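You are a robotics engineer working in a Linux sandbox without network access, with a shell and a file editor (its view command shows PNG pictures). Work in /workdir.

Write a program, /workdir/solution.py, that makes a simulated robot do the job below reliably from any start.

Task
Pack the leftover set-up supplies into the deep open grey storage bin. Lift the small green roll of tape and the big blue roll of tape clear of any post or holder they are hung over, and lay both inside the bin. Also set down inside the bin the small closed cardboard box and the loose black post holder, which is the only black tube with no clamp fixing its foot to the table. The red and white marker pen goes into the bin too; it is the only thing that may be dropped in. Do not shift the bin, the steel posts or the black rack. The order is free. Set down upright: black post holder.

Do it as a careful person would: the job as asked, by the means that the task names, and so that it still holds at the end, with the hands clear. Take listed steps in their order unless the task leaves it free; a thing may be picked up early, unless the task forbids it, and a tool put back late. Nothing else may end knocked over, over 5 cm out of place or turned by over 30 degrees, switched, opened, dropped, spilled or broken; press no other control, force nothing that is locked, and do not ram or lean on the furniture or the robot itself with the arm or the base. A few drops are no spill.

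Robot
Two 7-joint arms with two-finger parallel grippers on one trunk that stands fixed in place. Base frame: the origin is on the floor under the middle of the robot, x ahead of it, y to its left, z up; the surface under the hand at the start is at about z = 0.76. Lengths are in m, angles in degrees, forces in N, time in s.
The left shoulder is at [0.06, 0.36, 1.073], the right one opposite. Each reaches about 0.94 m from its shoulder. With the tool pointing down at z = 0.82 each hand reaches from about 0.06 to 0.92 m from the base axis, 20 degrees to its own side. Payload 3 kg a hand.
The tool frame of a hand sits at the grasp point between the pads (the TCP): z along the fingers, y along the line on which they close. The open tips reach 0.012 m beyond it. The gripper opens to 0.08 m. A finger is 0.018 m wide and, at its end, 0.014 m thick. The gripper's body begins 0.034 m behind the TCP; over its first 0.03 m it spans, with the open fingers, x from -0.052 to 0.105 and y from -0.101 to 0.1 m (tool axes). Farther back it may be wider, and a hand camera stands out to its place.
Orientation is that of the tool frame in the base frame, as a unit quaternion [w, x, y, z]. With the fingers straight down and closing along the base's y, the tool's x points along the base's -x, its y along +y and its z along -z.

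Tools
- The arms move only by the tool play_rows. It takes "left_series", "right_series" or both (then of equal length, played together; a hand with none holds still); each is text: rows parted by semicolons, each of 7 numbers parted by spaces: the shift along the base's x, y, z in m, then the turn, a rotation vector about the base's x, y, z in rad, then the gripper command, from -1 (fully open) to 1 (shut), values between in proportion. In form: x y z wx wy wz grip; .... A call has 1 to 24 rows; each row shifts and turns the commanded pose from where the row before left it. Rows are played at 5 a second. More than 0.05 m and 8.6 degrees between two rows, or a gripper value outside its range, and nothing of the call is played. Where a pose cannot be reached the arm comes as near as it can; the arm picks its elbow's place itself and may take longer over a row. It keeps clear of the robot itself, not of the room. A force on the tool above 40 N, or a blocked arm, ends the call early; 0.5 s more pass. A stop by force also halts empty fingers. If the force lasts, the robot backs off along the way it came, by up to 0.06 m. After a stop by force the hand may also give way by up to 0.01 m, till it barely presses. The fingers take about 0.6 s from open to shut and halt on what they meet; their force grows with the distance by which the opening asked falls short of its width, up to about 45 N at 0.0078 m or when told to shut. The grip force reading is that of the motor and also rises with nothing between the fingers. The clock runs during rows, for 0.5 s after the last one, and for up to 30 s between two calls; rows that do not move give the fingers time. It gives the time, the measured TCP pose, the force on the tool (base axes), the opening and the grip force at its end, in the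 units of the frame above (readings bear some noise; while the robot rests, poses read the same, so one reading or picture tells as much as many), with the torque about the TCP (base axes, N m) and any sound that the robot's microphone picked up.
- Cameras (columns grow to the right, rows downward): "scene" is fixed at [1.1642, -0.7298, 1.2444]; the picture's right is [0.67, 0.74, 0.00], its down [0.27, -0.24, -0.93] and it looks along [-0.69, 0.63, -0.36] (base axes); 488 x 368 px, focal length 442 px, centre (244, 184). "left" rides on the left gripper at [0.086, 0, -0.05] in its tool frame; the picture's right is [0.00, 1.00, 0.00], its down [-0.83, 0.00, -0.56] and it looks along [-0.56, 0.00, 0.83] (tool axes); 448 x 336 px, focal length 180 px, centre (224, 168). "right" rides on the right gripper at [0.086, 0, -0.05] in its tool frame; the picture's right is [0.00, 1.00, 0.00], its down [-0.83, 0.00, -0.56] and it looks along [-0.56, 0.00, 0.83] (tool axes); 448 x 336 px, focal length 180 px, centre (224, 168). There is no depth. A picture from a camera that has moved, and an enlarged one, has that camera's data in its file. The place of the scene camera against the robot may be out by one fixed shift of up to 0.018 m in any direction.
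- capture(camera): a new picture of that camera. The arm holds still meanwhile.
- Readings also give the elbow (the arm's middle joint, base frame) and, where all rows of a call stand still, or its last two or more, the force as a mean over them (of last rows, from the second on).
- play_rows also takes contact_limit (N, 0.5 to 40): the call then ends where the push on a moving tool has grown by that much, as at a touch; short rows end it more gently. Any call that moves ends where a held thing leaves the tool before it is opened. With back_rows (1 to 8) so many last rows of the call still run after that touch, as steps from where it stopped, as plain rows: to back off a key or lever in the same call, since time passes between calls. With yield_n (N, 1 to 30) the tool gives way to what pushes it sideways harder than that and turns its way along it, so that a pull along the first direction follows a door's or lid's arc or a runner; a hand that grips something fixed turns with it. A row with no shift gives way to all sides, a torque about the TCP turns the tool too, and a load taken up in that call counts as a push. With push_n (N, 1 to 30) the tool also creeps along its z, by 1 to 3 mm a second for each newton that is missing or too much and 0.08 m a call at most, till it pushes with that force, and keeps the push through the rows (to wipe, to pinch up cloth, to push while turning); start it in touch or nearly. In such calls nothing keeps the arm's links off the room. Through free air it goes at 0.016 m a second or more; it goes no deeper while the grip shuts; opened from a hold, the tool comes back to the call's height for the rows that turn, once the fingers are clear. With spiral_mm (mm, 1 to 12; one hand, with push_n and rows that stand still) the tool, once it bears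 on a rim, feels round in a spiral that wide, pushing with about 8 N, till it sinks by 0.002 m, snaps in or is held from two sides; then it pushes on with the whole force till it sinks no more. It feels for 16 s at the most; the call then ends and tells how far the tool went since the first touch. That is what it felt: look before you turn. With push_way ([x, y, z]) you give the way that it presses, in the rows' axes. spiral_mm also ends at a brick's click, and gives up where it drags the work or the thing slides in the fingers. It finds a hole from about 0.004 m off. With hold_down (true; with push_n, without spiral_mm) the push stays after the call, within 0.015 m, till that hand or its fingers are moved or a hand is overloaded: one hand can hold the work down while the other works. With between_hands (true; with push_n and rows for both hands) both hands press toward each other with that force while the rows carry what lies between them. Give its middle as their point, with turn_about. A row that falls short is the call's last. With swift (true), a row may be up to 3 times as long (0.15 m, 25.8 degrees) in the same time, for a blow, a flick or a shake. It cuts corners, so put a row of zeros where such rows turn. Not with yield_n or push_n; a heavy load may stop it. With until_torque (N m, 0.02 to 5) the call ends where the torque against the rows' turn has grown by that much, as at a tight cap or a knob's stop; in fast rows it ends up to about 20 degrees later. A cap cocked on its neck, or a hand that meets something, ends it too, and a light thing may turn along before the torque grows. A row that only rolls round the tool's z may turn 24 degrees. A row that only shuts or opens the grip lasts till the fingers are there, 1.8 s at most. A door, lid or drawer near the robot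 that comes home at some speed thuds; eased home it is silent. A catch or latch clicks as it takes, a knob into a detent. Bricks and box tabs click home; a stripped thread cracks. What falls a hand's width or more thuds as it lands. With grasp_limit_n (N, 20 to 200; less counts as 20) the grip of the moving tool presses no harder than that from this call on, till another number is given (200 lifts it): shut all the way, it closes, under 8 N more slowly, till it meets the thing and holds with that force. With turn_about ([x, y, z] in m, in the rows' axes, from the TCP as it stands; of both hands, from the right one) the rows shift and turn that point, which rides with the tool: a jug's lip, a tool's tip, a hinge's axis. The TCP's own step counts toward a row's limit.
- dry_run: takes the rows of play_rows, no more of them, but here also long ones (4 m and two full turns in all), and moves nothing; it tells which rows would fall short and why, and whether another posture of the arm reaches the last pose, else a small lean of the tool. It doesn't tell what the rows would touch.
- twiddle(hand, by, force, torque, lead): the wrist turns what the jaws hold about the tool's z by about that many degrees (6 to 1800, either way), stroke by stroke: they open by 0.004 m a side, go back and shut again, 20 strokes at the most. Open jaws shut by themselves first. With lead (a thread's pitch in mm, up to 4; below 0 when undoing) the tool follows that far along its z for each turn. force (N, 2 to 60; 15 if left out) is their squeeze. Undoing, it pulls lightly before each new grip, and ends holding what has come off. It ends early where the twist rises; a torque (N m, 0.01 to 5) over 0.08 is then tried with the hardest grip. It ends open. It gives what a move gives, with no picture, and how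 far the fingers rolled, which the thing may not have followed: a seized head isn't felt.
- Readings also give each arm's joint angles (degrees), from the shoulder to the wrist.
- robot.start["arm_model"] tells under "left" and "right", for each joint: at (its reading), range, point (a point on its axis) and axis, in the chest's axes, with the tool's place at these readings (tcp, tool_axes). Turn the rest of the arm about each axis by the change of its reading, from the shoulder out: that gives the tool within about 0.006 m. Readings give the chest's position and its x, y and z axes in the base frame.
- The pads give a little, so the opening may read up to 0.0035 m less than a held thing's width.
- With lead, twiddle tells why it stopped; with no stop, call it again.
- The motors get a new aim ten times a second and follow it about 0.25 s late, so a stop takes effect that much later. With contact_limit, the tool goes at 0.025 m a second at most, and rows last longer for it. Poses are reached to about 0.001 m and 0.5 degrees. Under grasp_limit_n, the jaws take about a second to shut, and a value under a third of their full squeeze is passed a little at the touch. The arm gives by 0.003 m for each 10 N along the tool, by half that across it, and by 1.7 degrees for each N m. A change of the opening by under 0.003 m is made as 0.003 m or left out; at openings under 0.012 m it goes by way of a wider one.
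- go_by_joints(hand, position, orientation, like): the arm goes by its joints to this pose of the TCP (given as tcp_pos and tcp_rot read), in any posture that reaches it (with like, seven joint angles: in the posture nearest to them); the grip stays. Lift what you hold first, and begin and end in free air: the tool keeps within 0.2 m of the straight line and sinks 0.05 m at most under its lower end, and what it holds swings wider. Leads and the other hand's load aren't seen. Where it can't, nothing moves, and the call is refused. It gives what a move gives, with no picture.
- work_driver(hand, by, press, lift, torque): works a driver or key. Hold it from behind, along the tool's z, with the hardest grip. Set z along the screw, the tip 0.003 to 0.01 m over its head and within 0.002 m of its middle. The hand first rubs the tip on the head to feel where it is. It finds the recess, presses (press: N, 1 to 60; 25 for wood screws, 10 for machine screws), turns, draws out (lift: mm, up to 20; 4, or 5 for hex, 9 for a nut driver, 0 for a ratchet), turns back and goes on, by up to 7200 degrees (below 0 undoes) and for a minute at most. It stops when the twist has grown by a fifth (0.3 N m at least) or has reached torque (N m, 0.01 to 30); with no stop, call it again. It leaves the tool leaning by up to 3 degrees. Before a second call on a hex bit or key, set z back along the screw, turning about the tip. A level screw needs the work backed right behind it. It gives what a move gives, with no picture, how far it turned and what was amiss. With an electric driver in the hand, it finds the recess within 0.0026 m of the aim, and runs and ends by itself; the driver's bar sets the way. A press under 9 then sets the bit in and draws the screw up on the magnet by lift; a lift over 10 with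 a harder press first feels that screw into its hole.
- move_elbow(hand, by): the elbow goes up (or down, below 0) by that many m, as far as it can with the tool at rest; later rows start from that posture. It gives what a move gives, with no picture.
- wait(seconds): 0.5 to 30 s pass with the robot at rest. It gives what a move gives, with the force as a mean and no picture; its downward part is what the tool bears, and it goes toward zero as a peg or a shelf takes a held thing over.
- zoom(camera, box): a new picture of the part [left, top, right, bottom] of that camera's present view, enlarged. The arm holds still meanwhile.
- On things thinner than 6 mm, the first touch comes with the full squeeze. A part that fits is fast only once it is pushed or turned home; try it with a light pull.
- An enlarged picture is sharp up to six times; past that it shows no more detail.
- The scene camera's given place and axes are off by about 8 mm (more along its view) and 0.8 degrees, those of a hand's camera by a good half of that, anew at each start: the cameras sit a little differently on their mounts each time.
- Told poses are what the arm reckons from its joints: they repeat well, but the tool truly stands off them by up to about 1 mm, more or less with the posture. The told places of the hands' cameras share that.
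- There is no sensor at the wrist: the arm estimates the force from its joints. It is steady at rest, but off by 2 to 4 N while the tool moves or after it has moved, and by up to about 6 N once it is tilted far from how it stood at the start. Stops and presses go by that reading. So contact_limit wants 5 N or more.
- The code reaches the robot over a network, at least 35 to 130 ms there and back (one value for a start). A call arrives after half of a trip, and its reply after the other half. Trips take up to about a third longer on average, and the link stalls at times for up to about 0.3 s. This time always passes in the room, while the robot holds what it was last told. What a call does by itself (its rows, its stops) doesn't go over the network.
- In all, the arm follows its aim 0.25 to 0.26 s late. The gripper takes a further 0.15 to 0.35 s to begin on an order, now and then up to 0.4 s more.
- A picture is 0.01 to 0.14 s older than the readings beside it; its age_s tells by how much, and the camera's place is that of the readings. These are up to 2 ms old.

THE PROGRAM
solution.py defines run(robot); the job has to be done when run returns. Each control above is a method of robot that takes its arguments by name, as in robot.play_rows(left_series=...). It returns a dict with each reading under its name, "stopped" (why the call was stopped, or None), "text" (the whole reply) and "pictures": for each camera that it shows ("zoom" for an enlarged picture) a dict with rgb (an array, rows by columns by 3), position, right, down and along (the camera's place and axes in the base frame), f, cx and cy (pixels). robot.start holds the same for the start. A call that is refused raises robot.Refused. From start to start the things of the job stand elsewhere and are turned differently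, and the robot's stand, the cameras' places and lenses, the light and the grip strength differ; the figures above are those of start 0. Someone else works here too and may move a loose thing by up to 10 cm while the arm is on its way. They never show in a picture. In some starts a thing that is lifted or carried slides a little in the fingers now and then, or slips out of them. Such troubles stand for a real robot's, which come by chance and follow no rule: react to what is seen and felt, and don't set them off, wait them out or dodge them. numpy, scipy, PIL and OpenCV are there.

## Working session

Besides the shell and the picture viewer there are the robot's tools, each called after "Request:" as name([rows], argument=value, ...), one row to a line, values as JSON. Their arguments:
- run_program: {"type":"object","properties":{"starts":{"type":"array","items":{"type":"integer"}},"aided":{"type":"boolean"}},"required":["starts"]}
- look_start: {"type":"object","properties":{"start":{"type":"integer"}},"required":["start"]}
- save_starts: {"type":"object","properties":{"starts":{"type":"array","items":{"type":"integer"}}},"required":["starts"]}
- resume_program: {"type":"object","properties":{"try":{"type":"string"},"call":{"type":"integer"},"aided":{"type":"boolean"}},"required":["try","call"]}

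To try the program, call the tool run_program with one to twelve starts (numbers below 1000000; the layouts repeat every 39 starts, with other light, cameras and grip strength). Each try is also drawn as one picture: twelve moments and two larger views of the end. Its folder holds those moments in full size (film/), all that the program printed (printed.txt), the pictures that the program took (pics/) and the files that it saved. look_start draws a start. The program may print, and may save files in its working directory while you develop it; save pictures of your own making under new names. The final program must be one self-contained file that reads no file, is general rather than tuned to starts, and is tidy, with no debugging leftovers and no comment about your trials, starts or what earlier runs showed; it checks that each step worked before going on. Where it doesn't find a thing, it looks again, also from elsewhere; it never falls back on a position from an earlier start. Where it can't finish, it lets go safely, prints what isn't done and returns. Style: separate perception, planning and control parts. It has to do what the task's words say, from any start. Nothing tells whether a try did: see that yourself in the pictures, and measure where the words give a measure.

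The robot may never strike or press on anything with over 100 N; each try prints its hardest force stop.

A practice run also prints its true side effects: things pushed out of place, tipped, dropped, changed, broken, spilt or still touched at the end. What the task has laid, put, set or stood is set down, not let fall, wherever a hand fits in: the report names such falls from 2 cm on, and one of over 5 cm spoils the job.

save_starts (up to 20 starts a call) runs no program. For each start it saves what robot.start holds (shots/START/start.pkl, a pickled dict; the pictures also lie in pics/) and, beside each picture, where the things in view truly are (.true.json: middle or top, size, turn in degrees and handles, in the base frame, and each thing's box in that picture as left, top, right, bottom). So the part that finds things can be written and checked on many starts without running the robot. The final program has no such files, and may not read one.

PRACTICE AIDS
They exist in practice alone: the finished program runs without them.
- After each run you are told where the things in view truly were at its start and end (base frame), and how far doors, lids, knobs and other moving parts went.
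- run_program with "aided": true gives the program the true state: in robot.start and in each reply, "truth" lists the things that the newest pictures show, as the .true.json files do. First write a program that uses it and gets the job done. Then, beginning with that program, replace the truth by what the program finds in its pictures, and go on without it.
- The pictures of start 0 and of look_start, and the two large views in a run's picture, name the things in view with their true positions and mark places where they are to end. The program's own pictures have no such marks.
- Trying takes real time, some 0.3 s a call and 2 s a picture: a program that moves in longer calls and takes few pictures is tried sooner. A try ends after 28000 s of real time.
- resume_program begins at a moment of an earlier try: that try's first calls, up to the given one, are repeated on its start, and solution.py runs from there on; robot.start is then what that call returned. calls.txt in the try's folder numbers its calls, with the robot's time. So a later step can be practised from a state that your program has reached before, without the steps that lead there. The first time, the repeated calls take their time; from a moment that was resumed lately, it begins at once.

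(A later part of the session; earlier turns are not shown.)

Request:
run_program(starts=[3,25,10], aided=true)

```text
start 3: the program ran to its end; ended at 1128 s after 625 calls; force stops 0; side effects: none; picture: runs/015_start3/film.png
truly, at the start (base frame, m): masking tape middle [0.57, 0.033, 0.772], turned -90.0 degrees; parts bin top [0.505, -0.253, 0.764], turned 75.0 degrees; short screw box middle [0.487, -0.404, 0.785], turned -174.0 degrees; insulating tape middle [0.71, 0.235, 0.784], turned -90.0 degrees; tall post holder middle [0.565, 0.05, 0.795], turned -90.0 degrees; marker pen middle [0.616, 0.402, 0.769], turned -88.0 degrees; parts bin middle [0.505, -0.253, 0.822], turned 75.0 degrees; beam shutter middle [0.76, -0.442, 0.865], slid to 0.0 (shut 0.0, open 0.025); filter wheel middle [0.784, -0.368, 0.845], turned to 0.0 degrees (shut 0.0, open 270.0); waveplate lever middle [0.764, -0.179, 0.854], turned to -0.0 degrees (shut 0.0, open 46.0)
truly, at the end (base frame, m): masking tape middle [0.472, -0.255, 0.776], turned -38.0 degrees; parts bin top [0.505, -0.253, 0.764], turned 75.0 degrees; short screw box middle [0.56, -0.289, 0.789], turned -111.0 degrees; insulating tape middle [0.467, -0.253, 0.773], turned 72.0 degrees; tall post holder middle [0.58, -0.223, 0.799], turned 86.0 degrees; marker pen middle [0.467, -0.248, 0.798], turned 150.0 degrees; parts bin middle [0.505, -0.253, 0.822], turned 75.0 degrees
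truly, parts that move: beam shutter slides from 0 (shut) to 25 (open) mm: 0 at the start, 0 to 0 on the way, 0 at the end; filter wheel turns from 0 (shut) to 270 (open) degrees: 0 at the start, 0 to 0 on the way, 0 at the end; waveplate lever turns from 0 (shut) to 46 (open) degrees: -0 at the start, -0 to -0 on the way, -0 at the end; upper mirror knob turns from 0 (shut) to 120 (open) degrees: 0 at the start, 0 to 0 on the way, 0 at the end; lower mirror knob turns from 0 (shut) to 120 (open) degrees: 0 at the start, 0 to 0 on the way, 0 at the end; pump laser shutter slides from 0 (shut) to 40 (open) mm: 40 at the start, 40 to 40 on the way, 40 at the end; meter hold button slides from 0 (shut) to 4 (open) mm: -0 at the start, -0 to -0 on the way, -0 at the end; emission button slides from 0 (shut) to 4 (open) mm: -0 at the start, -0 to -0 on the way, -0 at the end
green tape: it cannot be set down there as it is held
blue tape: stopped in row 4 (right hand): the held thing left the tool; the commanded pose is now the measured one
green tape: it is no longer where it was
green tape: it is no longer where it was
green tape: it is no longer where it was
green tape: it is no longer where it was
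green tape: it is no longer where it was
green tape: it is no longer where it was
Not done: green tape

start 25: the program ran to its end; ended at 699 s after 417 calls; force stops 0; side effects: none; picture: runs/015_start25/film.png
truly, at the start (base frame, m): masking tape middle [0.52, 0.233, 0.772], turned -90.0 degrees; short screw box middle [0.616, -0.233, 0.785], turned -84.0 degrees; insulating tape middle [0.66, 0.435, 0.784], turned -90.0 degrees; tall post holder middle [0.515, 0.25, 0.795], turned -90.0 degrees; marker pen middle [0.566, 0.459, 0.769], turned -74.0 degrees; parts bin middle [0.459, -0.003, 0.822], turned 125.0 degrees; beam shutter middle [0.71, -0.242, 0.865], slid to 0.0 (shut 0.0, open 0.025); filter wheel middle [0.734, -0.168, 0.845], turned to 0.0 degrees (shut 0.0, open 270.0); waveplate lever middle [0.714, 0.022, 0.854], turned to -0.0 degrees (shut 0.0, open 46.0); beam block on its post middle [0.87, -0.16, 0.825], turned 0.0 degrees; red filter on its post middle [0.87, -0.235, 0.822], turned 0.0 degrees; hex key middle [0.635, -0.09, 0.762], turned -90.0 degrees; long optical post middle [0.66, 0.429, 0.803], turned -90.0 degrees; grey filter on its post middle [0.87, -0.31, 0.822], turned 0.0 degrees; short optical post middle [0.66, 0.39, 0.791], turned -90.0 degrees; upper mirror knob middle [0.667, 0.218, 0.862], turned to 0.0 degrees (shut 0.0, open 120.0)
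truly, at the end (base frame, m): masking tape middle [0.427, -0.017, 0.776], turned -136.0 degrees; parts bin top [0.459, -0.003, 0.764], turned 125.0 degrees; short screw box middle [0.527, -0.234, 0.785], turned -82.0 degrees; insulating tape middle [0.426, -0.017, 0.773], turned 155.0 degrees; tall post holder middle [0.482, 0.076, 0.799], turned 114.0 degrees; marker pen middle [0.427, -0.026, 0.798], turned -159.0 degrees; parts bin middle [0.459, -0.003, 0.822], turned 125.0 degrees; beam shutter middle [0.71, -0.242, 0.865], slid to 0.0 (shut 0.0, open 0.025); hex key middle [0.635, -0.09, 0.762], turned -90.0 degrees; filter wheel middle [0.734, -0.168, 0.845], turned to 0.0 degrees (shut 0.0, open 270.0); waveplate lever middle [0.714, 0.022, 0.854], turned to -0.0 degrees (shut 0.0, open 46.0); cured mirror middle [0.633, 0.05, 0.768], turned -98.0 degrees; beam block on its post middle [0.87, -0.16, 0.825], turned 0.0 degrees; red filter on its post middle [0.87, -0.235, 0.822], turned 0.0 degrees; upper mirror knob middle [0.667, 0.218, 0.862], turned to 0.0 degrees (shut 0.0, open 120.0)
truly, parts that move: beam shutter slides from 0 (shut) to 25 (open) mm: 0 at the start, 0 to 0 on the way, 0 at the end; filter wheel turns from 0 (shut) to 270 (open) degrees: 0 at the start, 0 to 0 on the way, 0 at the end; waveplate lever turns from 0 (shut) to 46 (open) degrees: -0 at the start, -0 to -0 on the way, -0 at the end; upper mirror knob turns from 0 (shut) to 120 (open) degrees: 0 at the start, 0 to 0 on the way, 0 at the end; lower mirror knob turns from 0 (shut) to 120 (open) degrees: 0 at the start, 0 to 0 on the way, 0 at the end; emission button slides from 0 (shut) to 4 (open) mm: -0 at the start, -0 to -0 on the way, -0 at the end; laser key switch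 turns from 0 (shut) to 90 (open) degrees: 0 at the start, 0 to 0 on the way, 0 at the end; laser emergency stop slides from 0 (shut) to 6 (open) mm: 0 at the start, 0 to 0 on the way, 0 at the end
box: stopped (right hand): the arm was blocked; the commanded pose is now the measured one
box: stopped (right hand): the arm was blocked (forearm on something outside); the commanded pose is now the measured one
box: stopped (right hand): the arm was blocked (forearm on something outside); the commanded pose is now the measured one
box: stopped (right hand): the arm was blocked (forearm on something outside); the commanded pose is now the measured one
box: stopped (right hand): the arm was blocked (forearm on something outside); the commanded pose is now the measured one
green tape: stopped (right hand): the arm was blocked; the commanded pose is now the measured one
box: stopped (right hand): the arm was blocked (forearm on something outside); the commanded pose is now the measured one
box: stopped (right hand): the arm was blocked (forearm on something outside); the commanded pose is now the measured one
box: stopped (right hand): the arm was blocked (forearm on something outside); the commanded pose is now the measured one
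box: stopped (right hand): the arm was blocked (forearm on something outside); the commanded pose is now the measured one
box: stopped (right hand): the arm was blocked (forearm on something outside); the commanded pose is now the measured one
box: stopped (right hand): the arm was blocked (forearm on something outside); the commanded pose is now the measured one
right arm: stopped (right hand): the arm was blocked (forearm on something outside); the commanded pose is now the measured one
Not done: box

start 10: the program ran to its end; ended at 953 s after 517 calls; force stops 0; side effects: none; picture: runs/015_start10/film.png
truly, at the start (base frame, m): masking tape middle [0.62, 0.183, 0.772], turned -90.0 degrees; parts bin top [0.578, -0.107, 0.764], turned 17.0 degrees; short screw box middle [0.634, -0.309, 0.785], turned -70.0 degrees; insulating tape middle [0.76, 0.385, 0.784], turned -90.0 degrees; tall post holder middle [0.615, 0.2, 0.795], turned -90.0 degrees; marker pen middle [0.584, 0.492, 0.769], turned 8.0 degrees; parts bin middle [0.578, -0.107, 0.822], turned 17.0 degrees; beam shutter middle [0.81, -0.292, 0.865], slid to 0.0 (shut 0.0, open 0.025); waveplate lever middle [0.814, -0.028, 0.854], turned to -0.0 degrees (shut 0.0, open 46.0); hex key middle [0.735, -0.14, 0.762], turned -90.0 degrees; filter wheel middle [0.834, -0.218, 0.845], turned to 0.0 degrees (shut 0.0, open 270.0); cured mirror middle [0.733, 0.0, 0.768], turned -98.0 degrees; upper mirror knob middle [0.767, 0.168, 0.862], turned to 0.0 degrees (shut 0.0, open 120.0)
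truly, at the end (base frame, m): masking tape middle [0.577, -0.073, 0.776], turned 103.0 degrees; parts bin top [0.578, -0.107, 0.764], turned 17.0 degrees; short screw box middle [0.615, -0.159, 0.789], turned 17.0 degrees; insulating tape middle [0.574, -0.072, 0.773], turned 43.0 degrees; tall post holder middle [0.552, -0.182, 0.799], turned 33.0 degrees; marker pen middle [0.57, -0.068, 0.797], turned -70.0 degrees; parts bin middle [0.578, -0.107, 0.822], turned 17.0 degrees
truly, parts that move: beam shutter slides from 0 (shut) to 25 (open) mm: 0 at the start, 0 to 0 on the way, 0 at the end; waveplate lever turns from 0 (shut) to 46 (open) degrees: -0 at the start, -0 to -0 on the way, -0 at the end; filter wheel turns from 0 (shut) to 270 (open) degrees: 0 at the start, 0 to 0 on the way, 0 at the end; upper mirror knob turns from 0 (shut) to 120 (open) degrees: 0 at the start, 0 to 0 on the way, 0 at the end; lower mirror knob turns from 0 (shut) to 120 (open) degrees: 0 at the start, 0 to 0 on the way, 0 at the end; emission button slides from 0 (shut) to 4 (open) mm: -0 at the start, -0 to -0 on the way, -0 at the end; meter power button slides from 0 (shut) to 4 (open) mm: -0 at the start, -0 to -0 on the way, -0 at the end; pump laser shutter slides from 0 (shut) to 40 (open) mm: 40 at the start, 40 to 40 on the way, 40 at the end
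post holder: it cannot be set down there as it is held
Not done: green tape
```

```bash
cd /workdir/dev && grep -v "   search" ../runs/015_start3/log.txt | cut -c1-175
```

```text
[ 43  84s  29c]    confirm bin [13, 14, 15] 1.37 err [0.5, 0.1, 0.5] yaw -0.1 tilt 0/0
[ 54 103s  30c]    confirm green tape [16, 17, 18] 1.14 err [0.6, 1.4, -1.0]  tilt 22/21
[ 54 103s  31c] PICK green tape left 36.6 cramped [0.711, 0.24, 0.032] [89.0, 38.0, 0.0]
[ 60 118s  31c]    confirm green tape [19] 1.25 err [0.5, 2.1, -1.3]  tilt 20/21
[ 62 121s  31c]    confirm green tape [20] 0.94 err [0.4, 1.8, -0.7]  tilt 20/21
[ 64 123s  31c]    shut 0.0614 23.0
[ 70 133s  31c]    in_hand green tape 21 1.22 moved [-0.5, -0.5, 0.6] [-0.0, -3.0, -0.0] gap 0.0614 err [0.6, 2.3, -2.2]  tilt 19/21
[ 70 133s  32c] PLACE green tape inf
[ 70 133s  32c] PRINT green tape: it cannot be set down there as it is held
[ 71 134s  32c] PLACE green tape 3.2 tool [0.16, -0.04, 0.02] [180.0, 17.0, 0.0] rest [0.16, -0.04, 0.009] fall 0
[ 77 142s  32c]    in_hand green tape 22 1.32 moved [1.6, 0.3, 0.8] [-1.0, -1.0, 0.0] gap 0.0608 err [0.6, 0.9, -0.6]  tilt 1/0
[ 81 151s  33c]    in_hand green tape 23 1.27 moved [1.2, -0.2, -0.3] [2.0, -1.0, 3.0] gap 0.0608 err [0.2, 1.4, 0.9]  tilt 3/0
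[ 97 175s  33c]    confirm green tape [24, 25, 26] 1.08 err [-0.1, -0.1, 0.5]  tilt 0/0
[ 97 175s  36c] PICK green tape right 8.8  [0.586, -0.108, 0.019] [75.0, 24.0, 0.0]
[101 186s  36c]    confirm green tape [27] 1.00 err [-0.1, 0.0, 0.5]  tilt 0/0
[103 189s  37c]    confirm green tape [28] 1.05 err [0.1, -0.1, 0.5]  tilt 0/0
[105 192s  37c]    shut 0.0608 23.4
[111 201s  37c]    in_hand green tape 29 1.26 moved [0.6, 0.4, -1.0] [1.0, -3.0, 0.0] gap 0.0608 err [-0.5, 0.4, 1.7]  tilt 3/0
[111 201s  37c] PLACE green tape 8.4 tool [-0.011, 0.031, 0.05] [-15.0, 23.0, 20.0] rest [-0.01, 0.034, 0.013] fall 28
[115 207s  38c]    in_hand green tape 30 1.28 moved [-1.1, -0.8, 1.2] [-1.0, -1.0, -2.0] gap 0.0598 err [0.9, 0.5, -1.2]  tilt 22/20
[118 214s  38c]    in_hand green tape 31 0.83 moved [-0.1, 0.5, 0.0] [2.0, -0.0, -1.0] gap 0.0598 err [-0.3, 0.8, 0.3]  tilt 20/20
[130 232s  40c]    confirm bin [32, 33, 34] 1.38 err [0.5, 0.1, -0.5] yaw -0.1 tilt 0/0
[130 232s  40c] SETTLED green tape [32, 33, 34] 1.00 [-0.01, 0.037, 0.014] err [0.5, 0.5, 1.2]  tilt 1/0 doubts []
[143 251s  42c]    confirm post holder [35, 36, 37] 1.14 err [1.3, 0.4, 0.0] yaw -11.4 tilt 0/0
[143 251s  44c] PICK post holder right 1.5  [0.568, 0.05, 0.061] [79.0, 20.0, 0.0]
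[153 273s  45c]    confirm post holder [38] 1.14 err [1.0, 0.7, 0.0] yaw 6.0 tilt 0/0
[155 276s  45c]    confirm post holder [39] 1.13 err [-9.8, 2.1, 0.0] yaw 157.5 tilt 0/0
[157 279s  45c]    shut 0.0387 23.4
[162 287s  46c]    in_hand post holder 40 1.15 moved [0.3, -0.7, 1.6] [-0.0, -1.0, -0.0] gap 0.0391 err [0.6, 0.4, -0.8] yaw -11.3 tilt 1/0
[162 287s  46c] PLACE post holder 1.3 tool [0.048, -0.063, 0.066] [180.0, 21.0, -0.0] rest [0.048, -0.07, 0.039] fall -0
[170 297s  46c]    in_hand post holder 41 1.12 moved [-0.6, -0.1, 1.4] [1.0, 1.0, -2.0] gap 0.0391 err [-0.2, -0.5, -2.2] yaw -9.3 tilt 1/0
[172 304s  46c] STOP play_rows stopped in row 14 (right hand): the force on the tool changed by as much as was asked; the commanded pose now  [1.0, 0.0, -1.5]
[172 304s  46c]    TOUCH off [0.5, 0.6, 2.3] F [1.0, 0.0, -1.5] gap 0.0391
[174 306s  47c]    in_hand post holder 42 NONE 0.70 gap 0.0391
[186 323s  49c]    confirm bin [43, 44, 45] 1.35 err [1.1, -0.2, 0.5] yaw -0.0 tilt 0/0
[186 323s  50c]    confirm green tape [43, 44, 45] 1.05 err [0.5, 0.5, 0.8]  tilt 1/0
[186 323s  50c] SETTLED post holder [43, 44, 45] 1.08 [0.05, -0.069, 0.039] err [0.3, 1.9, 0.2] yaw -11.0 tilt 1/0 doubts []
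[198 344s  50c]    confirm blue tape [46, 47, 48] 1.49 err [0.8, 1.1, 0.5]  tilt 0/0
[198 344s  58c] PICK blue tape right 3.2  [0.583, -0.011, 0.024] [15.0, 14.0, 0.0]
[208 370s  58c]    confirm blue tape [49] 1.39 err [0.5, -0.2, 0.5]  tilt 0/0
[210 373s  58c]    confirm blue tape [50] 1.40 err [0.4, -0.4, 0.5]  tilt 0/0
[212 376s  59c]    shut 0.0158 22.9
[214 378s  59c] STOP play_rows stopped in row 4 (right hand): the held thing left the tool; the commanded pose is now the measured one [2.3, -0.1, -4.1]
[214 378s  59c]    TOUCH off [0.2, 0.0, -58.8] F [2.3, -0.1, -4.1] gap 0.0
[214 378s  59c] PRINT blue tape: stopped in row 4 (right hand): the held thing left the tool; the commanded pose is now the measured one
[230 401s  60c]    SEEK blue tape [51, 52, 53] 1.48 [0.57, 0.035, 0.012] err [0.6, 1.8, 0.5]  tilt 0/0
[230 401s  68c] PICK blue tape right 3.3  [0.582, -0.011, 0.024] [15.0, 14.0, 0.0]
[240 429s  68c]    confirm blue tape [54] 1.40 err [0.3, 0.3, 0.5]  tilt 0/0
[242 432s  69c]    confirm blue tape [55] 1.39 err [0.2, 0.1, 0.5]  tilt 0/0
[244 434s  69c]    shut 0.0158 22.9
[250 444s  69c]    in_hand blue tape 56 1.39 moved [0.4, -1.7, 0.5] [0.0, -0.0, -2.0] gap 0.0158 err [-0.1, 0.7, -0.2]  tilt 0/0
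[250 444s  69c] PLACE blue tape 3.4 tool [-0.013, -0.01, 0.049] [-7.0, 18.0, -7.0] rest [-0.009, 0.035, 0.016] fall 16
[255 450s  70c]    in_hand blue tape 57 1.40 moved [0.5, -1.2, 0.2] [0.0, 0.0, -0.0] gap 0.0158 err [0.3, -0.1, -0.7]  tilt 8/8
[259 459s  70c]    in_hand blue tape 58 1.00 moved [-0.0, -0.7, 0.0] [-0.0, 0.0, 2.0] gap 0.0158 err [0.5, 0.3, 0.2]  tilt 8/8
[274 481s  73c]    confirm bin [59, 60, 61] 1.35 err [0.6, 0.1, 0.5] yaw -0.2 tilt 0/0
[274 481s  73c]    confirm green tape [59, 60, 61] 0.94 err [1.0, 0.5, 1.9]  tilt 1/0
[274 481s  74c]    confirm post holder [59, 60, 61] 1.09 err [0.3, 2.3, -0.0] yaw -12.3 tilt 1/0
[274 481s  74c] SETTLED blue tape [59, 60, 61] 1.38 [-0.01, 0.032, 0.016] err [0.1, 0.6, 0.4]  tilt 0/0 doubts []
[282 495s  74c]    confirm box [62, 63, 64] 1.08 err [0.7, 0.0, 0.0] yaw 0.9 tilt 0/0
[282 495s  75c] PICK box None inf cramped
[282 495s  75c] DRAG box right 7.9 [0.488, -0.404, 0.065] [60.0, 0.0, 0.0] [-0.026, -0.097, 0.0]
[288 507s  75c]    confirm box [65] 1.09 err [-0.7, -0.8, 0.0] yaw 0.3 tilt 0/0
[290 509s  75c]    confirm box [66] 1.08 err [-0.9, -1.1, 0.0] yaw 0.2 tilt 0/0
[318 544s  76c]    confirm box [67, 68, 69] 0.14 err [23.6, 90.8, 0.0] yaw 3.5 tilt 0/0
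[318 544s  78c]    SEEK box [67, 68, 69] 1.30 [0.466, -0.492, 0.025] err [0.0, 0.8, 0.0] yaw 0.3 tilt 0/0
[318 544s  80c] PICK box right 4.7  [0.466, -0.492, 0.044] [5.0, 14.0, -0.0]
[323 558s  80c]    confirm box [70] 1.09 err [-0.8, -0.4, 0.0] yaw 0.5 tilt 0/0
[325 560s  80c]    confirm box [71] 1.09 err [-0.7, 0.2, 0.0] yaw 0.4 tilt 0/0
[327 564s  80c]    shut 0.0589 23.1
[333 573s  81c]    in_hand box 72 0.97 moved [0.0, 0.2, 0.1] [0.0, 1.0, -0.0] gap 0.0589 err [0.8, 0.3, -0.3] yaw 0.3 tilt 1/0
[333 573s  81c] PLACE box 1.6 tool [-0.017, -0.056, 0.057] [-6.0, 17.0, -14.0] rest [-0.019, -0.06, 0.029] fall 9
[338 578s  81c]    in_hand box 73 1.06 moved [-0.5, 0.3, 1.9] [-0.0, -2.0, -1.0] gap 0.0589 err [0.2, 0.3, -2.1] yaw 0.8 tilt 14/14
[342 587s  82c]    in_hand box 74 NONE 0.58 gap 0.0589
[361 612s  83c]    confirm bin [75, 76, 77] 1.35 err [1.0, -0.1, 0.5] yaw -0.2 tilt 0/0
[361 612s  83c]    confirm green tape [75, 76, 77] 0.98 err [1.0, 0.6, 1.6]  tilt 2/0
[361 612s  84c]    confirm post holder [75, 76, 77] 1.02 err [0.0, 1.6, -0.4] yaw -11.1 tilt 1/0
[361 612s  84c]    confirm blue tape [75, 76, 77] 1.33 err [0.2, 0.4, 0.6]  tilt 0/0
[361 612s  84c] SETTLED box [75, 76, 77] 1.12 [-0.02, -0.062, 0.028] err [0.9, 0.3, -0.7] yaw -0.3 tilt 2/0 doubts []
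[373 632s  85c]    confirm marker pen [78, 79, 80] 1.17 err [1.1, 2.4, -0.2] yaw 0.2 tilt 0/0
[373 632s  87c] PICK marker pen left 3.8  [0.617, 0.404, 0.015] [-88.0, 12.0, 0.0]
[378 645s  87c]    confirm marker pen [81] 1.15 err [1.4, 1.2, -0.2] yaw 0.1 tilt 0/0
[380 648s  87c]    confirm marker pen [82] 1.14 err [1.6, 1.0, -0.2] yaw 0.1 tilt 0/0
[382 650s  87c]    shut 0.0161 22.9
[388 660s  87c]    in_hand marker pen 83 1.07 moved [-1.2, 0.8, 0.3] [1.0, 1.0, 0.0] gap 0.0161 err [1.2, 1.4, -0.5] yaw 0.4 tilt 1/0
[388 660s  87c] PLACE marker pen 3.1 tool [-0.003, 0.038, 0.098] [77.0, 11.0, 0.0] rest [-0.003, 0.038, 0.056] fall 36
[395 672s  88c]    in_hand marker pen 84 1.08 moved [-1.6, -0.6, 0.1] [4.0, 1.0, 1.0] gap 0.0161 err [-0.0, -0.5, -1.2] yaw -0.0 tilt 0/1
[398 676s  88c]    in_hand marker pen 85 1.09 moved [-0.1, -1.0, -1.9] [-5.0, -0.0, -1.0] gap 0.0161 err [1.0, 0.0, 1.1] yaw 0.1 tilt 0/1
[410 693s  90c]    confirm bin [86, 87, 88] 1.35 err [1.0, 1.4, 0.5] yaw -0.2 tilt 0/0
[410 693s  90c]    confirm green tape [86, 87, 88] 0.37 err [1.6, 1.9, 1.5]  tilt 1/0
[410 693s  90c]    confirm post holder [86, 87, 88] 1.02 err [0.5, 3.4, -0.3] yaw -10.3 tilt 1/0
[410 693s  90c]    confirm blue tape [86, 87, 88] 1.07 err [0.7, 1.8, 0.7]  tilt 0/0
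[410 693s  91c]    confirm box [86, 87, 88] 1.17 err [1.4, 1.2, -0.7] yaw -1.3 tilt 2/0
[410 693s  91c] SETTLED marker pen [86, 87, 88] 1.17 [-0.006, 0.038, 0.038] err [0.9, 0.1, -0.2] yaw 0.7 tilt 0/18 doubts ['green tape']
[422 713s  91c]    confirm green tape [89, 90, 91] 0.36 err [0.6, 0.5, 2.4]  tilt 2/0
[422 713s 102c]    SEEK green tape [89, 90, 91] 0.38 [0.475, -0.243, 0.029] err [7.9, 9.6, 16.0]  tilt 35/0
[430 734s 102c]    confirm green tape [92, 93, 94] 0.31 err [0.6, 0.6, 1.6]  tilt 2/0
[430 734s 113c]    SEEK green tape [92, 93, 94] 0.39 [0.465, -0.265, 0.026] err [-2.3, -12.2, 13.3]  tilt 42/0
[442 761s 114c]    confirm green tape [95, 96, 97] 0.38 err [0.3, 0.3, 1.4]  tilt 1/0
[442 761s 125c]    SEEK green tape [95, 96, 97] 0.48 [0.511, -0.734, 0.058] err [44.3, -480.8, 44.5]  tilt 12/0
[451 784s 125c]    confirm green tape [98, 99, 100] 0.46 err [0.9, -0.1, -0.7]  tilt 3/0
[451 784s 135c]    SEEK green tape [98, 99, 100] 0.52 [0.492, -0.234, 0.034] err [24.9, 19.4, 21.3]  tilt 41/0
[465 812s 136c]    confirm green tape [101, 102, 103] 0.00 err [1.0, 0.6, 1.6]  tilt 2/0
[465 812s 147c]    SEEK green tape [101, 102, 103] 0.31 [0.715, 0.11, 0.011] err [248.2, 363.1, -2.5]  tilt 36/0
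[490 856s 147c]    confirm green tape [104, 105, 106] 0.43 err [0.1, -0.4, 1.6]  tilt 2/0
[490 856s 158c]    SEEK green tape [104, 105, 106] 0.62 [0.612, -0.298, 0.047] err [145.4, -45.3, 34.3]  tilt 53/0
[510 895s 158c]    confirm green tape [107, 108, 109] 0.00 err [1.0, 0.6, 1.6]  tilt 2/0
[510 895s 170c]    SEEK green tape [107, 108, 109] 0.29 [0.706, 0.111, 0.01] err [239.4, 363.7, -3.3]  tilt 29/0
[519 919s 170c]    confirm green tape [110, 111, 112] 0.00 err [1.0, 0.6, 1.6]  tilt 2/0
[519 919s 181c]    SEEK green tape [110, 111, 112] 0.37 [0.717, 0.47, 0.044] err [249.7, 723.4, 31.2]  tilt 19/0
[527 941s 181c]    confirm green tape [113, 114, 115] 0.00 err [1.0, 0.6, 1.6]  tilt 2/0
[527 941s 191c]    SEEK green tape [113, 114, 115] 0.80 [0.813, 0.369, 0.022] err [346.1, 621.8, 9.1]  tilt 18/0
[535 964s 192c]    confirm green tape [116, 117, 118] 0.79 err [345.2, 623.3, 9.5]  tilt 16/0
[535 964s 193c] PICK green tape left 32.7 cramped [0.812, 0.373, 0.032] [-122.0, 4.0, 12.0]
[541 978s 194c]    confirm green tape [119] 0.59 err [347.6, 623.8, 12.7]  tilt 19/0
[541 978s 194c] PRINT green tape: it is no longer where it was
[551 992s 194c]    confirm green tape [120, 121, 122] 0.79 err [344.8, 623.1, 10.1]  tilt 16/0
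[551 992s 195c] PICK green tape left 32.4 cramped [0.812, 0.373, 0.033] [-118.0, 2.0, 8.0]
[556 1005s 196c]    confirm green tape [123] 0.60 err [347.3, 624.0, 11.6]  tilt 18/0
[556 1005s 196c] PRINT green tape: it is no longer where it was
[566 1020s 196c]    confirm green tape [124, 125, 126] 0.80 err [345.2, 622.9, 10.2]  tilt 15/0
[566 1020s 197c] PICK green tape left 32.3 cramped [0.812, 0.373, 0.033] [-120.0, 3.0, 8.0]
[572 1034s 198c]    confirm green tape [127] 0.58 err [347.7, 623.6, 11.9]  tilt 18/0
[572 1034s 198c] PRINT green tape: it is no longer where it was
[582 1048s 198c]    confirm green tape [128, 129, 130] 0.78 err [344.7, 623.3, 9.5]  tilt 15/0
[582 1048s 199c] PICK green tape left 32.5 cramped [0.812, 0.373, 0.032] [-122.0, 3.0, 8.0]
[588 1062s 199c]    confirm green tape [131] 0.60 err [346.8, 623.4, 11.2]  tilt 20/0
[588 1062s 199c] PRINT green tape: it is no longer where it was
[598 1076s 200c]    confirm green tape [132, 133, 134] 0.80 err [345.0, 622.8, 10.0]  tilt 15/0
[598 1076s 201c] PICK green tape left 32.4 cramped [0.812, 0.372, 0.033] [-124.0, 3.0, 8.0]
[604 1090s 201c]    confirm green tape [135] 0.67 err [347.2, 625.3, 11.5]  tilt 15/0
[604 1090s 201c] PRINT green tape: it is no longer where it was
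[614 1104s 202c]    confirm green tape [136, 137, 138] 0.79 err [344.9, 623.2, 10.1]  tilt 16/0
[614 1104s 203c] PICK green tape left 32.5 cramped [0.812, 0.373, 0.033] [-121.0, 2.0, 8.0]
[620 1118s 203c]    confirm green tape [139] 0.59 err [347.2, 623.5, 12.3]  tilt 17/0
[620 1118s 203c] PRINT green tape: it is no longer where it was
[625 1128s 203c] PRINT Not done: green tape
[625 1128s 203c] end
```

```bash
cd /workdir/dev && grep -v "   search" ../runs/015_start25/log.txt | cut -c1-175 | tail -48 | head -32; echo; grep -v "   search" ../runs/015_start10/log.txt | cut -c1-175
```

```text
[295 470s  66c]    in_hand marker pen 66 0.99 moved [-0.3, -0.3, 0.3] [-1.0, -0.0, 1.0] gap 0.0156 err [0.3, -0.8, 0.9] yaw -1.4 tilt 0/0
[307 486s  68c]    confirm bin [67, 68, 69] 1.36 err [-0.7, -1.7, 0.5] yaw 0.4 tilt 0/0
[307 486s  68c]    confirm green tape [67, 68, 69] 0.61 err [-0.1, -0.6, 3.0]  tilt 1/0
[307 486s  69c]    confirm post holder [67, 68, 69] 1.13 err [-0.2, 1.2, -0.2] yaw -11.0 tilt 1/0
[307 486s  69c]    confirm blue tape [67, 68, 69] 1.08 err [-0.4, -0.8, 0.8]  tilt 0/0
[307 486s  69c] SETTLED marker pen [67, 68, 69] 1.22 [-0.001, 0.038, 0.037] err [0.8, -1.7, -0.6] yaw -0.4 tilt 0/0 doubts ['box', 'green tape']
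[315 497s  70c]    confirm green tape [70, 71, 72] 0.62 err [0.1, -0.5, 3.1]  tilt 1/0
[315 497s  81c]    SEEK green tape [70, 71, 72] 0.63 [0.424, -0.011, 0.016] err [-2.2, 6.3, 2.8]  tilt 10/0
[322 518s  82c]    confirm green tape [73, 74, 75] 0.61 err [-0.5, 0.3, 3.2]  tilt 1/0
[322 518s  93c]    SEEK green tape [73, 74, 75] 0.68 [0.424, -0.017, 0.012] err [-1.9, -0.1, -1.3]  tilt 10/0
[329 539s  93c] TEXT ] the right forearm leant on something, up to 18 N chest position: [-0.0004, -0.
[330 540s  93c] TEXT ] the right forearm leant on something, up to 9 N chest position: [-0.0001, -0.0
[339 550s  94c]    confirm green tape [76, 77, 78] 0.55 err [-1.1, -0.1, 1.6]  tilt 1/0
[339 550s 104c]    SEEK green tape [76, 77, 78] 0.58 [0.427, -0.018, 0.03] err [1.4, -0.8, 17.2]  tilt 41/0
[350 577s 105c]    confirm green tape [79, 80, 81] 0.70 err [1.0, -0.2, 3.4]  tilt 3/0
[359 588s 106c]    confirm green tape [82, 83, 84] 0.62 err [-0.2, -0.5, 3.4]  tilt 2/0
[359 588s 117c]    SEEK green tape [82, 83, 84] 0.68 [0.424, -0.011, 0.014] err [-2.4, 6.2, 1.1]  tilt 22/0
[377 620s 117c]    confirm green tape [85, 86, 87] 0.70 err [-0.1, -1.0, 2.7]  tilt 4/0
[395 643s 118c]    confirm green tape [88, 89, 90] 0.62 err [0.0, -0.7, 3.7]  tilt 2/0
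[395 643s 129c]    SEEK green tape [88, 89, 90] 0.69 [0.424, -0.012, 0.011] err [-2.1, 5.2, -2.4]  tilt 21/0
[405 667s 129c]    confirm green tape [91, 92, 93] 0.23 err [-0.1, -1.0, 2.5]  tilt 1/0
[405 667s 141c]    SEEK green tape [91, 92, 93] 0.25 [0.668, 0.396, 0.017] err [242.1, 413.5, 3.9]  tilt 28/0
[409 686s 141c] STOP go_by_joints stopped (right hand): the arm was blocked; the commanded pose is now the measured one [1.0, -0.5, 0.0]
[409 686s 141c] TEXT ] the right forearm leant on something, up to 28 N chest position: [-0.0001, -0.
[409 686s 141c] PRINT green tape: stopped (right hand): the arm was blocked; the commanded pose is now the measured one
[411 690s 141c] STOP go_by_joints stopped (right hand): the arm was blocked (forearm on something outside); the commanded pose is now the measur [1.8, 1.4, -0.2]
[411 690s 141c] TEXT ] the right forearm leant on something, up to 59 N chest position: [0.0, -0.0, 1
[411 690s 141c] PRINT box: stopped (right hand): the arm was blocked (forearm on something outside); the commanded pose is now the measured one
[412 691s 141c] STOP go_by_joints stopped (right hand): the arm was blocked (forearm on something outside); the commanded pose is now the measur [1.3, 0.9, -1.0]
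[412 691s 141c] TEXT ] the right forearm leant on something, up to 26 N chest position: [0.0, -0.0, 1
[412 691s 141c] PRINT box: stopped (right hand): the arm was blocked (forearm on something outside); the commanded pose is now the measured one
[413 693s 141c] STOP go_by_joints stopped (right hand): the arm was blocked (forearm on something outside); the commanded pose is now the measur [1.1, -1.1, -1.7]

[ 36  75s  29c]    confirm bin [13, 14, 15] 1.32 err [0.2, 0.1, 0.5] yaw -0.1 tilt 0/0
[ 49  96s  30c]    confirm green tape [16, 17, 18] 1.12 err [0.5, 0.5, -0.5]  tilt 20/21
[ 49  96s  30c] PICK green tape left 18.3 cramped [0.76, 0.389, 0.033] [90.0, 36.0, 0.0]
[ 55 111s  31c]    confirm green tape [19] 1.19 err [0.7, 0.1, -0.7]  tilt 19/21
[ 57 114s  31c]    confirm green tape [20] 0.97 err [0.8, 0.2, -0.0]  tilt 21/21
[ 59 117s  31c]    shut 0.061 42.7
[ 65 126s  31c]    in_hand green tape 21 1.24 moved [0.6, -0.7, -0.6] [-0.0, 0.0, -0.0] gap 0.061 err [0.4, 0.7, -0.3]  tilt 21/21
[ 65 126s  32c] PLACE green tape 7.7 tool [0.011, 0.03, 0.052] [-165.0, 12.0, -24.0] rest [0.009, 0.034, 0.013] fall 29
[ 71 136s  32c]    in_hand green tape 22 1.21 moved [1.7, -0.1, 0.3] [3.0, -1.0, -4.0] gap 0.061 err [0.5, 0.9, -0.3]  tilt 27/24
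[ 74 143s  32c]    in_hand green tape 23 NONE 0.10 gap 0.061
[ 86 160s  34c]    confirm bin [24, 25, 26] 1.38 err [0.7, 0.5, -0.5] yaw -0.1 tilt 0/0
[ 86 160s  34c] SETTLED green tape [24, 25, 26] 1.21 [0.006, 0.034, 0.014] err [0.1, 0.1, 1.4]  tilt 0/0 doubts []
[ 95 176s  37c]    confirm post holder [27, 28, 29] 1.03 err [1.1, -0.2, 0.0] yaw -11.7 tilt 0/0
[ 95 176s  37c] PICK post holder left 1.0  [0.618, 0.199, 0.061] [78.0, 12.0, 0.0]
[102 193s  38c]    confirm post holder [30] 1.14 err [1.2, 0.2, 0.0] yaw -7.5 tilt 0/0
[104 196s  39c]    confirm post holder [31] 1.19 err [-9.4, -0.3, 0.0] yaw -164.4 tilt 0/0
[106 199s  39c]    shut 0.0387 42.9
[111 207s  39c]    in_hand post holder 32 1.17 moved [-0.6, -0.5, 0.1] [-1.0, -1.0, -0.0] gap 0.0389 err [0.4, 0.4, -0.7] yaw -11.4 tilt 1/1
[111 207s  39c] PLACE post holder 1.0 tool [0.045, -0.063, 0.065] [178.0, 12.0, -1.0] rest [0.045, -0.07, 0.039] fall 0
[117 216s  40c]    in_hand post holder 33 1.15 moved [-0.6, -0.3, 1.8] [0.0, 1.0, -2.0] gap 0.0389 err [-0.7, 0.4, -1.9] yaw -9.9 tilt 1/0
[119 224s  40c] STOP play_rows stopped in row 14 (left hand): the force on the tool changed by as much as was asked; the commanded pose now l [-1.3, -1.7, -0.5]
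[119 224s  40c]    TOUCH off [-0.2, -0.6, 2.6] F [-1.3, -1.7, -0.5] gap 0.0389
[121 226s  40c]    in_hand post holder 34 0.72 moved [-2.8, -1.7, 22.0] [-1.0, 0.0, 1.0] gap 0.0389 err [1.0, 1.8, -23.5] yaw -11.8 tilt 2/1
[123 231s  40c] PLACE post holder 0.2 tool [0.048, -0.067, 0.089] [169.0, 12.0, -2.0] rest [0.048, -0.07, 0.039] fall 0
[127 234s  41c]    in_hand post holder 35 0.94 moved [-6.0, 1.7, -1.7] [-1.0, -11.0, -0.0] gap 0.0389 err [-5.7, 0.5, -22.9] yaw -10.9 tilt 11/1
[127 234s  41c] PLACE post holder 0.2 tool [0.044, -0.065, 0.088] [171.0, 23.0, -3.0] rest [0.048, -0.07, 0.039] fall 0
[132 239s  41c]    in_hand post holder 36 0.99 moved [-2.4, -0.8, -10.3] [-0.0, 21.0, -1.0] gap 0.0389 err [-6.8, 0.9, -14.8] yaw -11.9 tilt 21/11
[132 239s  41c] PLACE post holder 5.2 tool [0.013, -0.07, 0.078] [-7.0, 1.0, -3.0] rest [0.03, -0.068, 0.039] fall 2
[139 249s  42c]    in_hand post holder 37 1.07 moved [10.2, 1.4, -9.6] [3.0, -9.0, -2.0] gap 0.0389 err [2.4, 0.6, -1.4] yaw -9.2 tilt 10/11
[139 249s  42c] PLACE post holder 2.1 tool [0.044, -0.059, 0.067] [178.0, 11.0, -0.0] rest [0.042, -0.066, 0.039] fall -0
[145 258s  42c]    in_hand post holder 38 1.13 moved [0.9, -1.1, 0.4] [-1.0, -0.0, 3.0] gap 0.0389 err [-0.9, -0.1, -2.1] yaw -10.8 tilt 1/1
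[149 267s  43c]    in_hand post holder 39 0.71 moved [13.9, 0.4, 9.7] [-3.0, -6.0, 3.0] gap 0.0389 err [14.2, 3.4, -8.9] yaw -12.6 tilt 7/1
[151 271s  43c] PRINT post holder: it cannot be set down there as it is held
[152 272s  43c] PLACE post holder 3.7 tool [0.014, 0.213, 0.068] [60.0, 17.0, -3.0] rest [0.0, 0.2, 0.035] fall -0
[158 282s  43c]    in_hand post holder 40 1.17 moved [-13.3, -0.8, -11.0] [1.0, 5.0, 0.0] gap 0.0389 err [0.7, 0.7, -1.0] yaw -13.2 tilt 5/6
[158 282s  43c] PLACE post holder 3.5 tool [-0.006, 0.2, 0.062] [-90.0, 12.0, -2.0] rest [0.0, 0.2, 0.035] fall -0
[164 290s  44c]    in_hand post holder 41 1.17 moved [0.3, 1.1, 1.3] [0.0, 1.0, 0.0] gap 0.0389 err [0.6, -0.5, -1.9] yaw -13.4 tilt 0/1
[166 298s  44c] STOP play_rows stopped in row 14 (left hand): the force on the tool changed by as much as was asked; the commanded pose now l [-0.7, -2.8, 1.6]
[166 298s  44c]    TOUCH off [-0.1, 0.1, 2.7] F [-0.7, -2.8, 1.6] gap 0.0389
[168 300s  44c]    in_hand post holder 42 1.09 moved [-0.5, 0.9, 0.4] [0.0, 1.0, 0.0] gap 0.0389 err [1.3, -0.3, -1.5] yaw -12.7 tilt 1/1
[179 316s  47c]    confirm post holder [43, 44, 45] 1.19 err [-0.1, 2.0, 0.0] yaw -13.9 tilt 0/0
[179 316s  47c] PICK post holder right 1.0  [0.513, 0.086, 0.061] [104.0, 12.0, 0.0]
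[189 335s  48c]    confirm post holder [46] 1.22 err [-0.6, 1.3, 0.0] yaw -11.5 tilt 0/0
[191 338s  48c]    confirm post holder [47] 1.24 err [-0.6, 1.3, 0.0] yaw -12.1 tilt 0/0
[193 341s  48c]    shut 0.039 42.5
[198 349s  49c]    in_hand post holder 48 1.21 moved [0.6, 0.6, 0.3] [0.0, -1.0, -0.0] gap 0.039 err [-0.8, 1.2, -0.3] yaw -13.6 tilt 1/0
[198 349s  49c] PLACE post holder 0.7 tool [-0.046, -0.063, 0.066] [2.0, 12.0, 0.0] rest [-0.046, -0.07, 0.039] fall 0
[203 354s  49c]    in_hand post holder 49 1.06 moved [-0.6, 0.6, 0.5] [0.0, -0.0, 0.0] gap 0.039 err [1.7, 0.9, -0.4] yaw -14.2 tilt 0/1
[205 362s  49c] STOP play_rows stopped in row 14 (right hand): the force on the tool changed by as much as was asked; the commanded pose now  [0.2, 1.0, 1.2]
[205 362s  49c]    TOUCH off [0.4, 0.1, 2.8] F [0.2, 1.0, 1.2] gap 0.039
[207 364s  50c]    in_hand post holder 50 NONE 0.62 gap 0.039
[220 384s  52c]    confirm bin [51, 52, 53] 1.31 err [0.2, -0.3, 0.5] yaw -0.2 tilt 0/0
[220 384s  52c]    confirm green tape [51, 52, 53] 1.11 err [-0.4, -0.6, 1.1]  tilt 1/0
[220 384s  52c] SETTLED post holder [51, 52, 53] 1.13 [-0.045, -0.07, 0.039] err [0.6, -0.2, -0.1] yaw -9.4 tilt 0/0 doubts []
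[232 404s  53c]    confirm blue tape [54, 55, 56] 1.42 err [0.4, 0.1, 0.5]  tilt 0/0
[232 404s  61c] PICK blue tape left 2.2  [0.608, 0.229, 0.024] [15.0, 14.0, 0.0]
[239 427s  61c]    confirm blue tape [57] 1.40 err [0.8, 0.0, 0.5]  tilt 0/0
[241 430s  62c]    confirm blue tape [58] 1.39 err [0.9, 0.2, 0.5]  tilt 0/0
[243 433s  62c]    shut 0.0156 43.2
[249 442s  62c]    in_hand blue tape 59 1.36 moved [-0.7, 1.2, -0.0] [-0.0, -0.0, 1.0] gap 0.0156 err [1.4, 0.4, -0.4]  tilt 0/0
[249 442s  62c] PLACE blue tape 2.3 tool [0.012, -0.01, 0.051] [-174.0, 6.0, 9.0] rest [0.006, 0.034, 0.016] fall 15
[254 450s  63c]    in_hand blue tape 60 1.40 moved [1.4, 0.5, -0.2] [0.0, 0.0, -1.0] gap 0.0156 err [0.8, 0.4, 0.9]  tilt 12/12
[258 459s  64c]    in_hand blue tape 61 NONE 0.25 gap 0.0156
[270 477s  67c]    confirm bin [62, 63, 64] 1.35 err [0.7, 0.4, 0.5] yaw -0.0 tilt 0/0
[270 477s  67c]    confirm green tape [62, 63, 64] 1.22 err [0.2, 0.1, 2.1]  tilt 1/0
[270 477s  67c]    confirm post holder [62, 63, 64] 1.17 err [0.1, 0.3, 0.3] yaw -10.3 tilt 2/0
[270 477s  67c] SETTLED blue tape [62, 63, 64] 1.44 [0.008, 0.033, 0.017] err [0.7, 0.4, 1.2]  tilt 0/0 doubts []
[283 498s  68c]    confirm box [65, 66, 67] 1.26 err [0.6, 0.1, 0.0] yaw -0.0 tilt 0/0
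[283 498s  69c] PICK box right 1.6  [0.635, -0.309, 0.044] [110.0, 4.0, 0.0]
[288 507s  70c]    confirm box [68] 1.07 err [0.7, -0.7, 0.0] yaw -0.5 tilt 0/0
[290 510s  70c]    confirm box [69] 1.00 err [0.3, -0.4, 0.0] yaw -0.4 tilt 0/0
[292 513s  70c]    shut 0.0589 24.2
[298 522s  70c]    in_hand box 70 1.14 moved [0.1, -0.1, 1.1] [2.0, -2.0, 1.0] gap 0.0589 err [0.7, -0.8, -0.8] yaw -1.0 tilt 2/0
[298 522s  70c] PLACE box 1.0 tool [0.02, -0.056, 0.055] [180.0, 3.0, 11.0] rest [0.02, -0.059, 0.029] fall 6
[302 528s  71c]    in_hand box 71 1.13 moved [0.1, 1.0, 0.7] [-1.0, -1.0, -2.0] gap 0.0589 err [0.6, -1.2, -1.0] yaw 0.6 tilt 12/11
[306 536s  71c]    in_hand box 72 NONE 0.68 gap 0.0589
[318 554s  73c]    confirm bin [73, 74, 75] 1.31 err [0.7, -0.9, 0.5] yaw -0.2 tilt 0/0
[318 554s  73c]    confirm green tape [73, 74, 75] 1.14 err [-0.2, -0.7, 1.9]  tilt 1/0
[318 554s  73c]    confirm post holder [73, 74, 75] 1.05 err [1.3, -0.6, -0.2] yaw -9.5 tilt 1/0
[318 554s  73c]    confirm blue tape [73, 74, 75] 1.37 err [0.5, -0.2, 1.0]  tilt 0/0
[318 554s  73c] SETTLED box [73, 74, 75] 1.20 [0.021, -0.059, 0.028] err [0.8, 0.5, -1.2] yaw 0.3 tilt 2/0 doubts []
[331 574s  74c]    confirm marker pen [76, 77, 78] 1.15 err [0.5, 1.5, -0.2] yaw 0.2 tilt 0/0
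[331 574s  76c] PICK marker pen left 3.9  [0.585, 0.493, 0.014] [8.0, -0.0, 0.0]
[337 590s  76c]    confirm marker pen [79] 1.12 err [0.7, 1.9, -0.2] yaw 0.2 tilt 0/0
[339 593s  77c]    confirm marker pen [80] 1.13 err [0.6, 1.7, -0.2] yaw 0.3 tilt 0/0
[341 596s  77c]    shut 0.0157 42.9
[347 606s  77c]    in_hand marker pen 81 1.10 moved [0.2, 0.5, -1.1] [-3.0, -0.0, 0.0] gap 0.0157 err [0.4, 2.0, 1.3] yaw 0.1 tilt 0/0
[347 606s  77c] PLACE marker pen 3.0 tool [-0.0, 0.038, 0.094] [-85.0, -0.0, 0.0] rest [0.0, 0.038, 0.063] fall 27
[353 614s  78c]    in_hand marker pen 82 0.90 moved [1.9, 0.6, 0.4] [-2.0, 1.0, -0.0] gap 0.0157 err [1.9, 1.8, -0.2] yaw 0.1 tilt 1/1
[356 618s  78c]    in_hand marker pen 83 NONE 0.79 gap 0.0157
[368 637s  80c]    confirm bin [84, 85, 86] 1.34 err [0.6, 0.7, 0.5] yaw -0.1 tilt 0/0
[368 637s  80c]    confirm green tape [84, 85, 86] 0.61 err [0.4, 0.1, 1.5]  tilt 1/0
[368 637s  80c]    confirm post holder [84, 85, 86] 1.04 err [0.6, 0.3, -0.1] yaw -10.1 tilt 1/0
[368 637s  80c]    confirm blue tape [84, 85, 86] 1.06 err [-0.0, 0.2, 1.1]  tilt 0/0
[368 637s  81c]    confirm box [84, 85, 86] 1.23 err [0.4, 1.2, -1.2] yaw 0.5 tilt 2/0
[368 637s  81c] SETTLED marker pen [84, 85, 86] 1.18 [0.005, 0.04, 0.038] err [1.4, 1.4, 0.8] yaw -0.2 tilt 0/18 doubts ['green tape']
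[380 658s  81c]    confirm green tape [87, 88, 89] 0.57 err [-0.2, -0.6, 1.3]  tilt 1/0
[380 658s  92c]    SEEK green tape [87, 88, 89] 0.57 [0.574, -0.073, 0.014] err [-0.1, -0.6, 1.3]  tilt 1/0
[389 682s  93c]    confirm green tape [90, 91, 92] 0.45 err [-0.5, -0.5, 1.8]  tilt 2/0
[389 682s 103c]    SEEK green tape [90, 91, 92] 0.46 [0.573, -0.072, 0.015] err [-0.6, -0.4, 1.6]  tilt 2/0
[402 712s 104c]    confirm green tape [93, 94, 95] 0.52 err [0.4, 0.3, 1.7]  tilt 1/0
[402 712s 114c]    SEEK green tape [93, 94, 95] 0.52 [0.574, -0.072, 0.015] err [0.4, -0.2, 1.8]  tilt 3/0
[415 744s 115c]    confirm green tape [96, 97, 98] 0.45 err [-0.0, -0.4, 1.6]  tilt 2/0
[415 744s 126c]    SEEK green tape [96, 97, 98] 0.26 [0.804, -0.342, 0.055] err [230.1, -269.7, 41.7]  tilt 35/0
[427 772s 126c]    confirm green tape [99, 100, 101] 0.77 err [0.7, -0.5, 1.3]  tilt 3/0
[440 792s 127c]    confirm green tape [102, 103, 104] 0.58 err [-0.2, -0.5, 1.1]  tilt 1/0
[440 792s 137c]    SEEK green tape [102, 103, 104] 0.58 [0.574, -0.073, 0.014] err [-0.2, -0.5, 1.1]  tilt 0/0
[452 820s 138c]    confirm green tape [105, 106, 107] 0.00 err [0.7, -0.5, 1.3]  tilt 3/0
[452 820s 148c]    SEEK green tape [105, 106, 107] 0.64 [0.566, -0.75, 0.011] err [-7.6, -677.9, -2.4]  tilt 38/0
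[468 851s 149c]    confirm green tape [108, 109, 110] 0.00 err [0.7, -0.5, 1.3]  tilt 3/0
[468 851s 159c]    SEEK green tape [108, 109, 110] 0.30 [0.73, 0.3, 0.019] err [155.6, 372.3, 6.0]  tilt 60/0
[488 888s 160c]    confirm green tape [111, 112, 113] 0.00 err [0.7, -0.5, 1.3]  tilt 3/0
[488 888s 170c]    SEEK green tape [111, 112, 113] 0.41 [0.585, -0.584, 0.074] err [10.5, -512.1, 60.8]  tilt 13/0
[506 924s 171c]    confirm green tape [114, 115, 116] 0.00 err [0.7, -0.5, 1.3]  tilt 3/0
[506 924s 181c]    SEEK green tape [114, 115, 116] 0.82 [0.862, 0.515, 0.01] err [288.4, 587.5, -3.4]  tilt 10/0
[514 947s 182c]    confirm green tape [117, 118, 119] 0.77 err [290.3, 587.9, -3.5]  tilt 12/0
[514 947s 182c] PICK green tape None inf cramped
[517 953s 182c] PRINT Not done: green tape
[517 953s 182c] end
```

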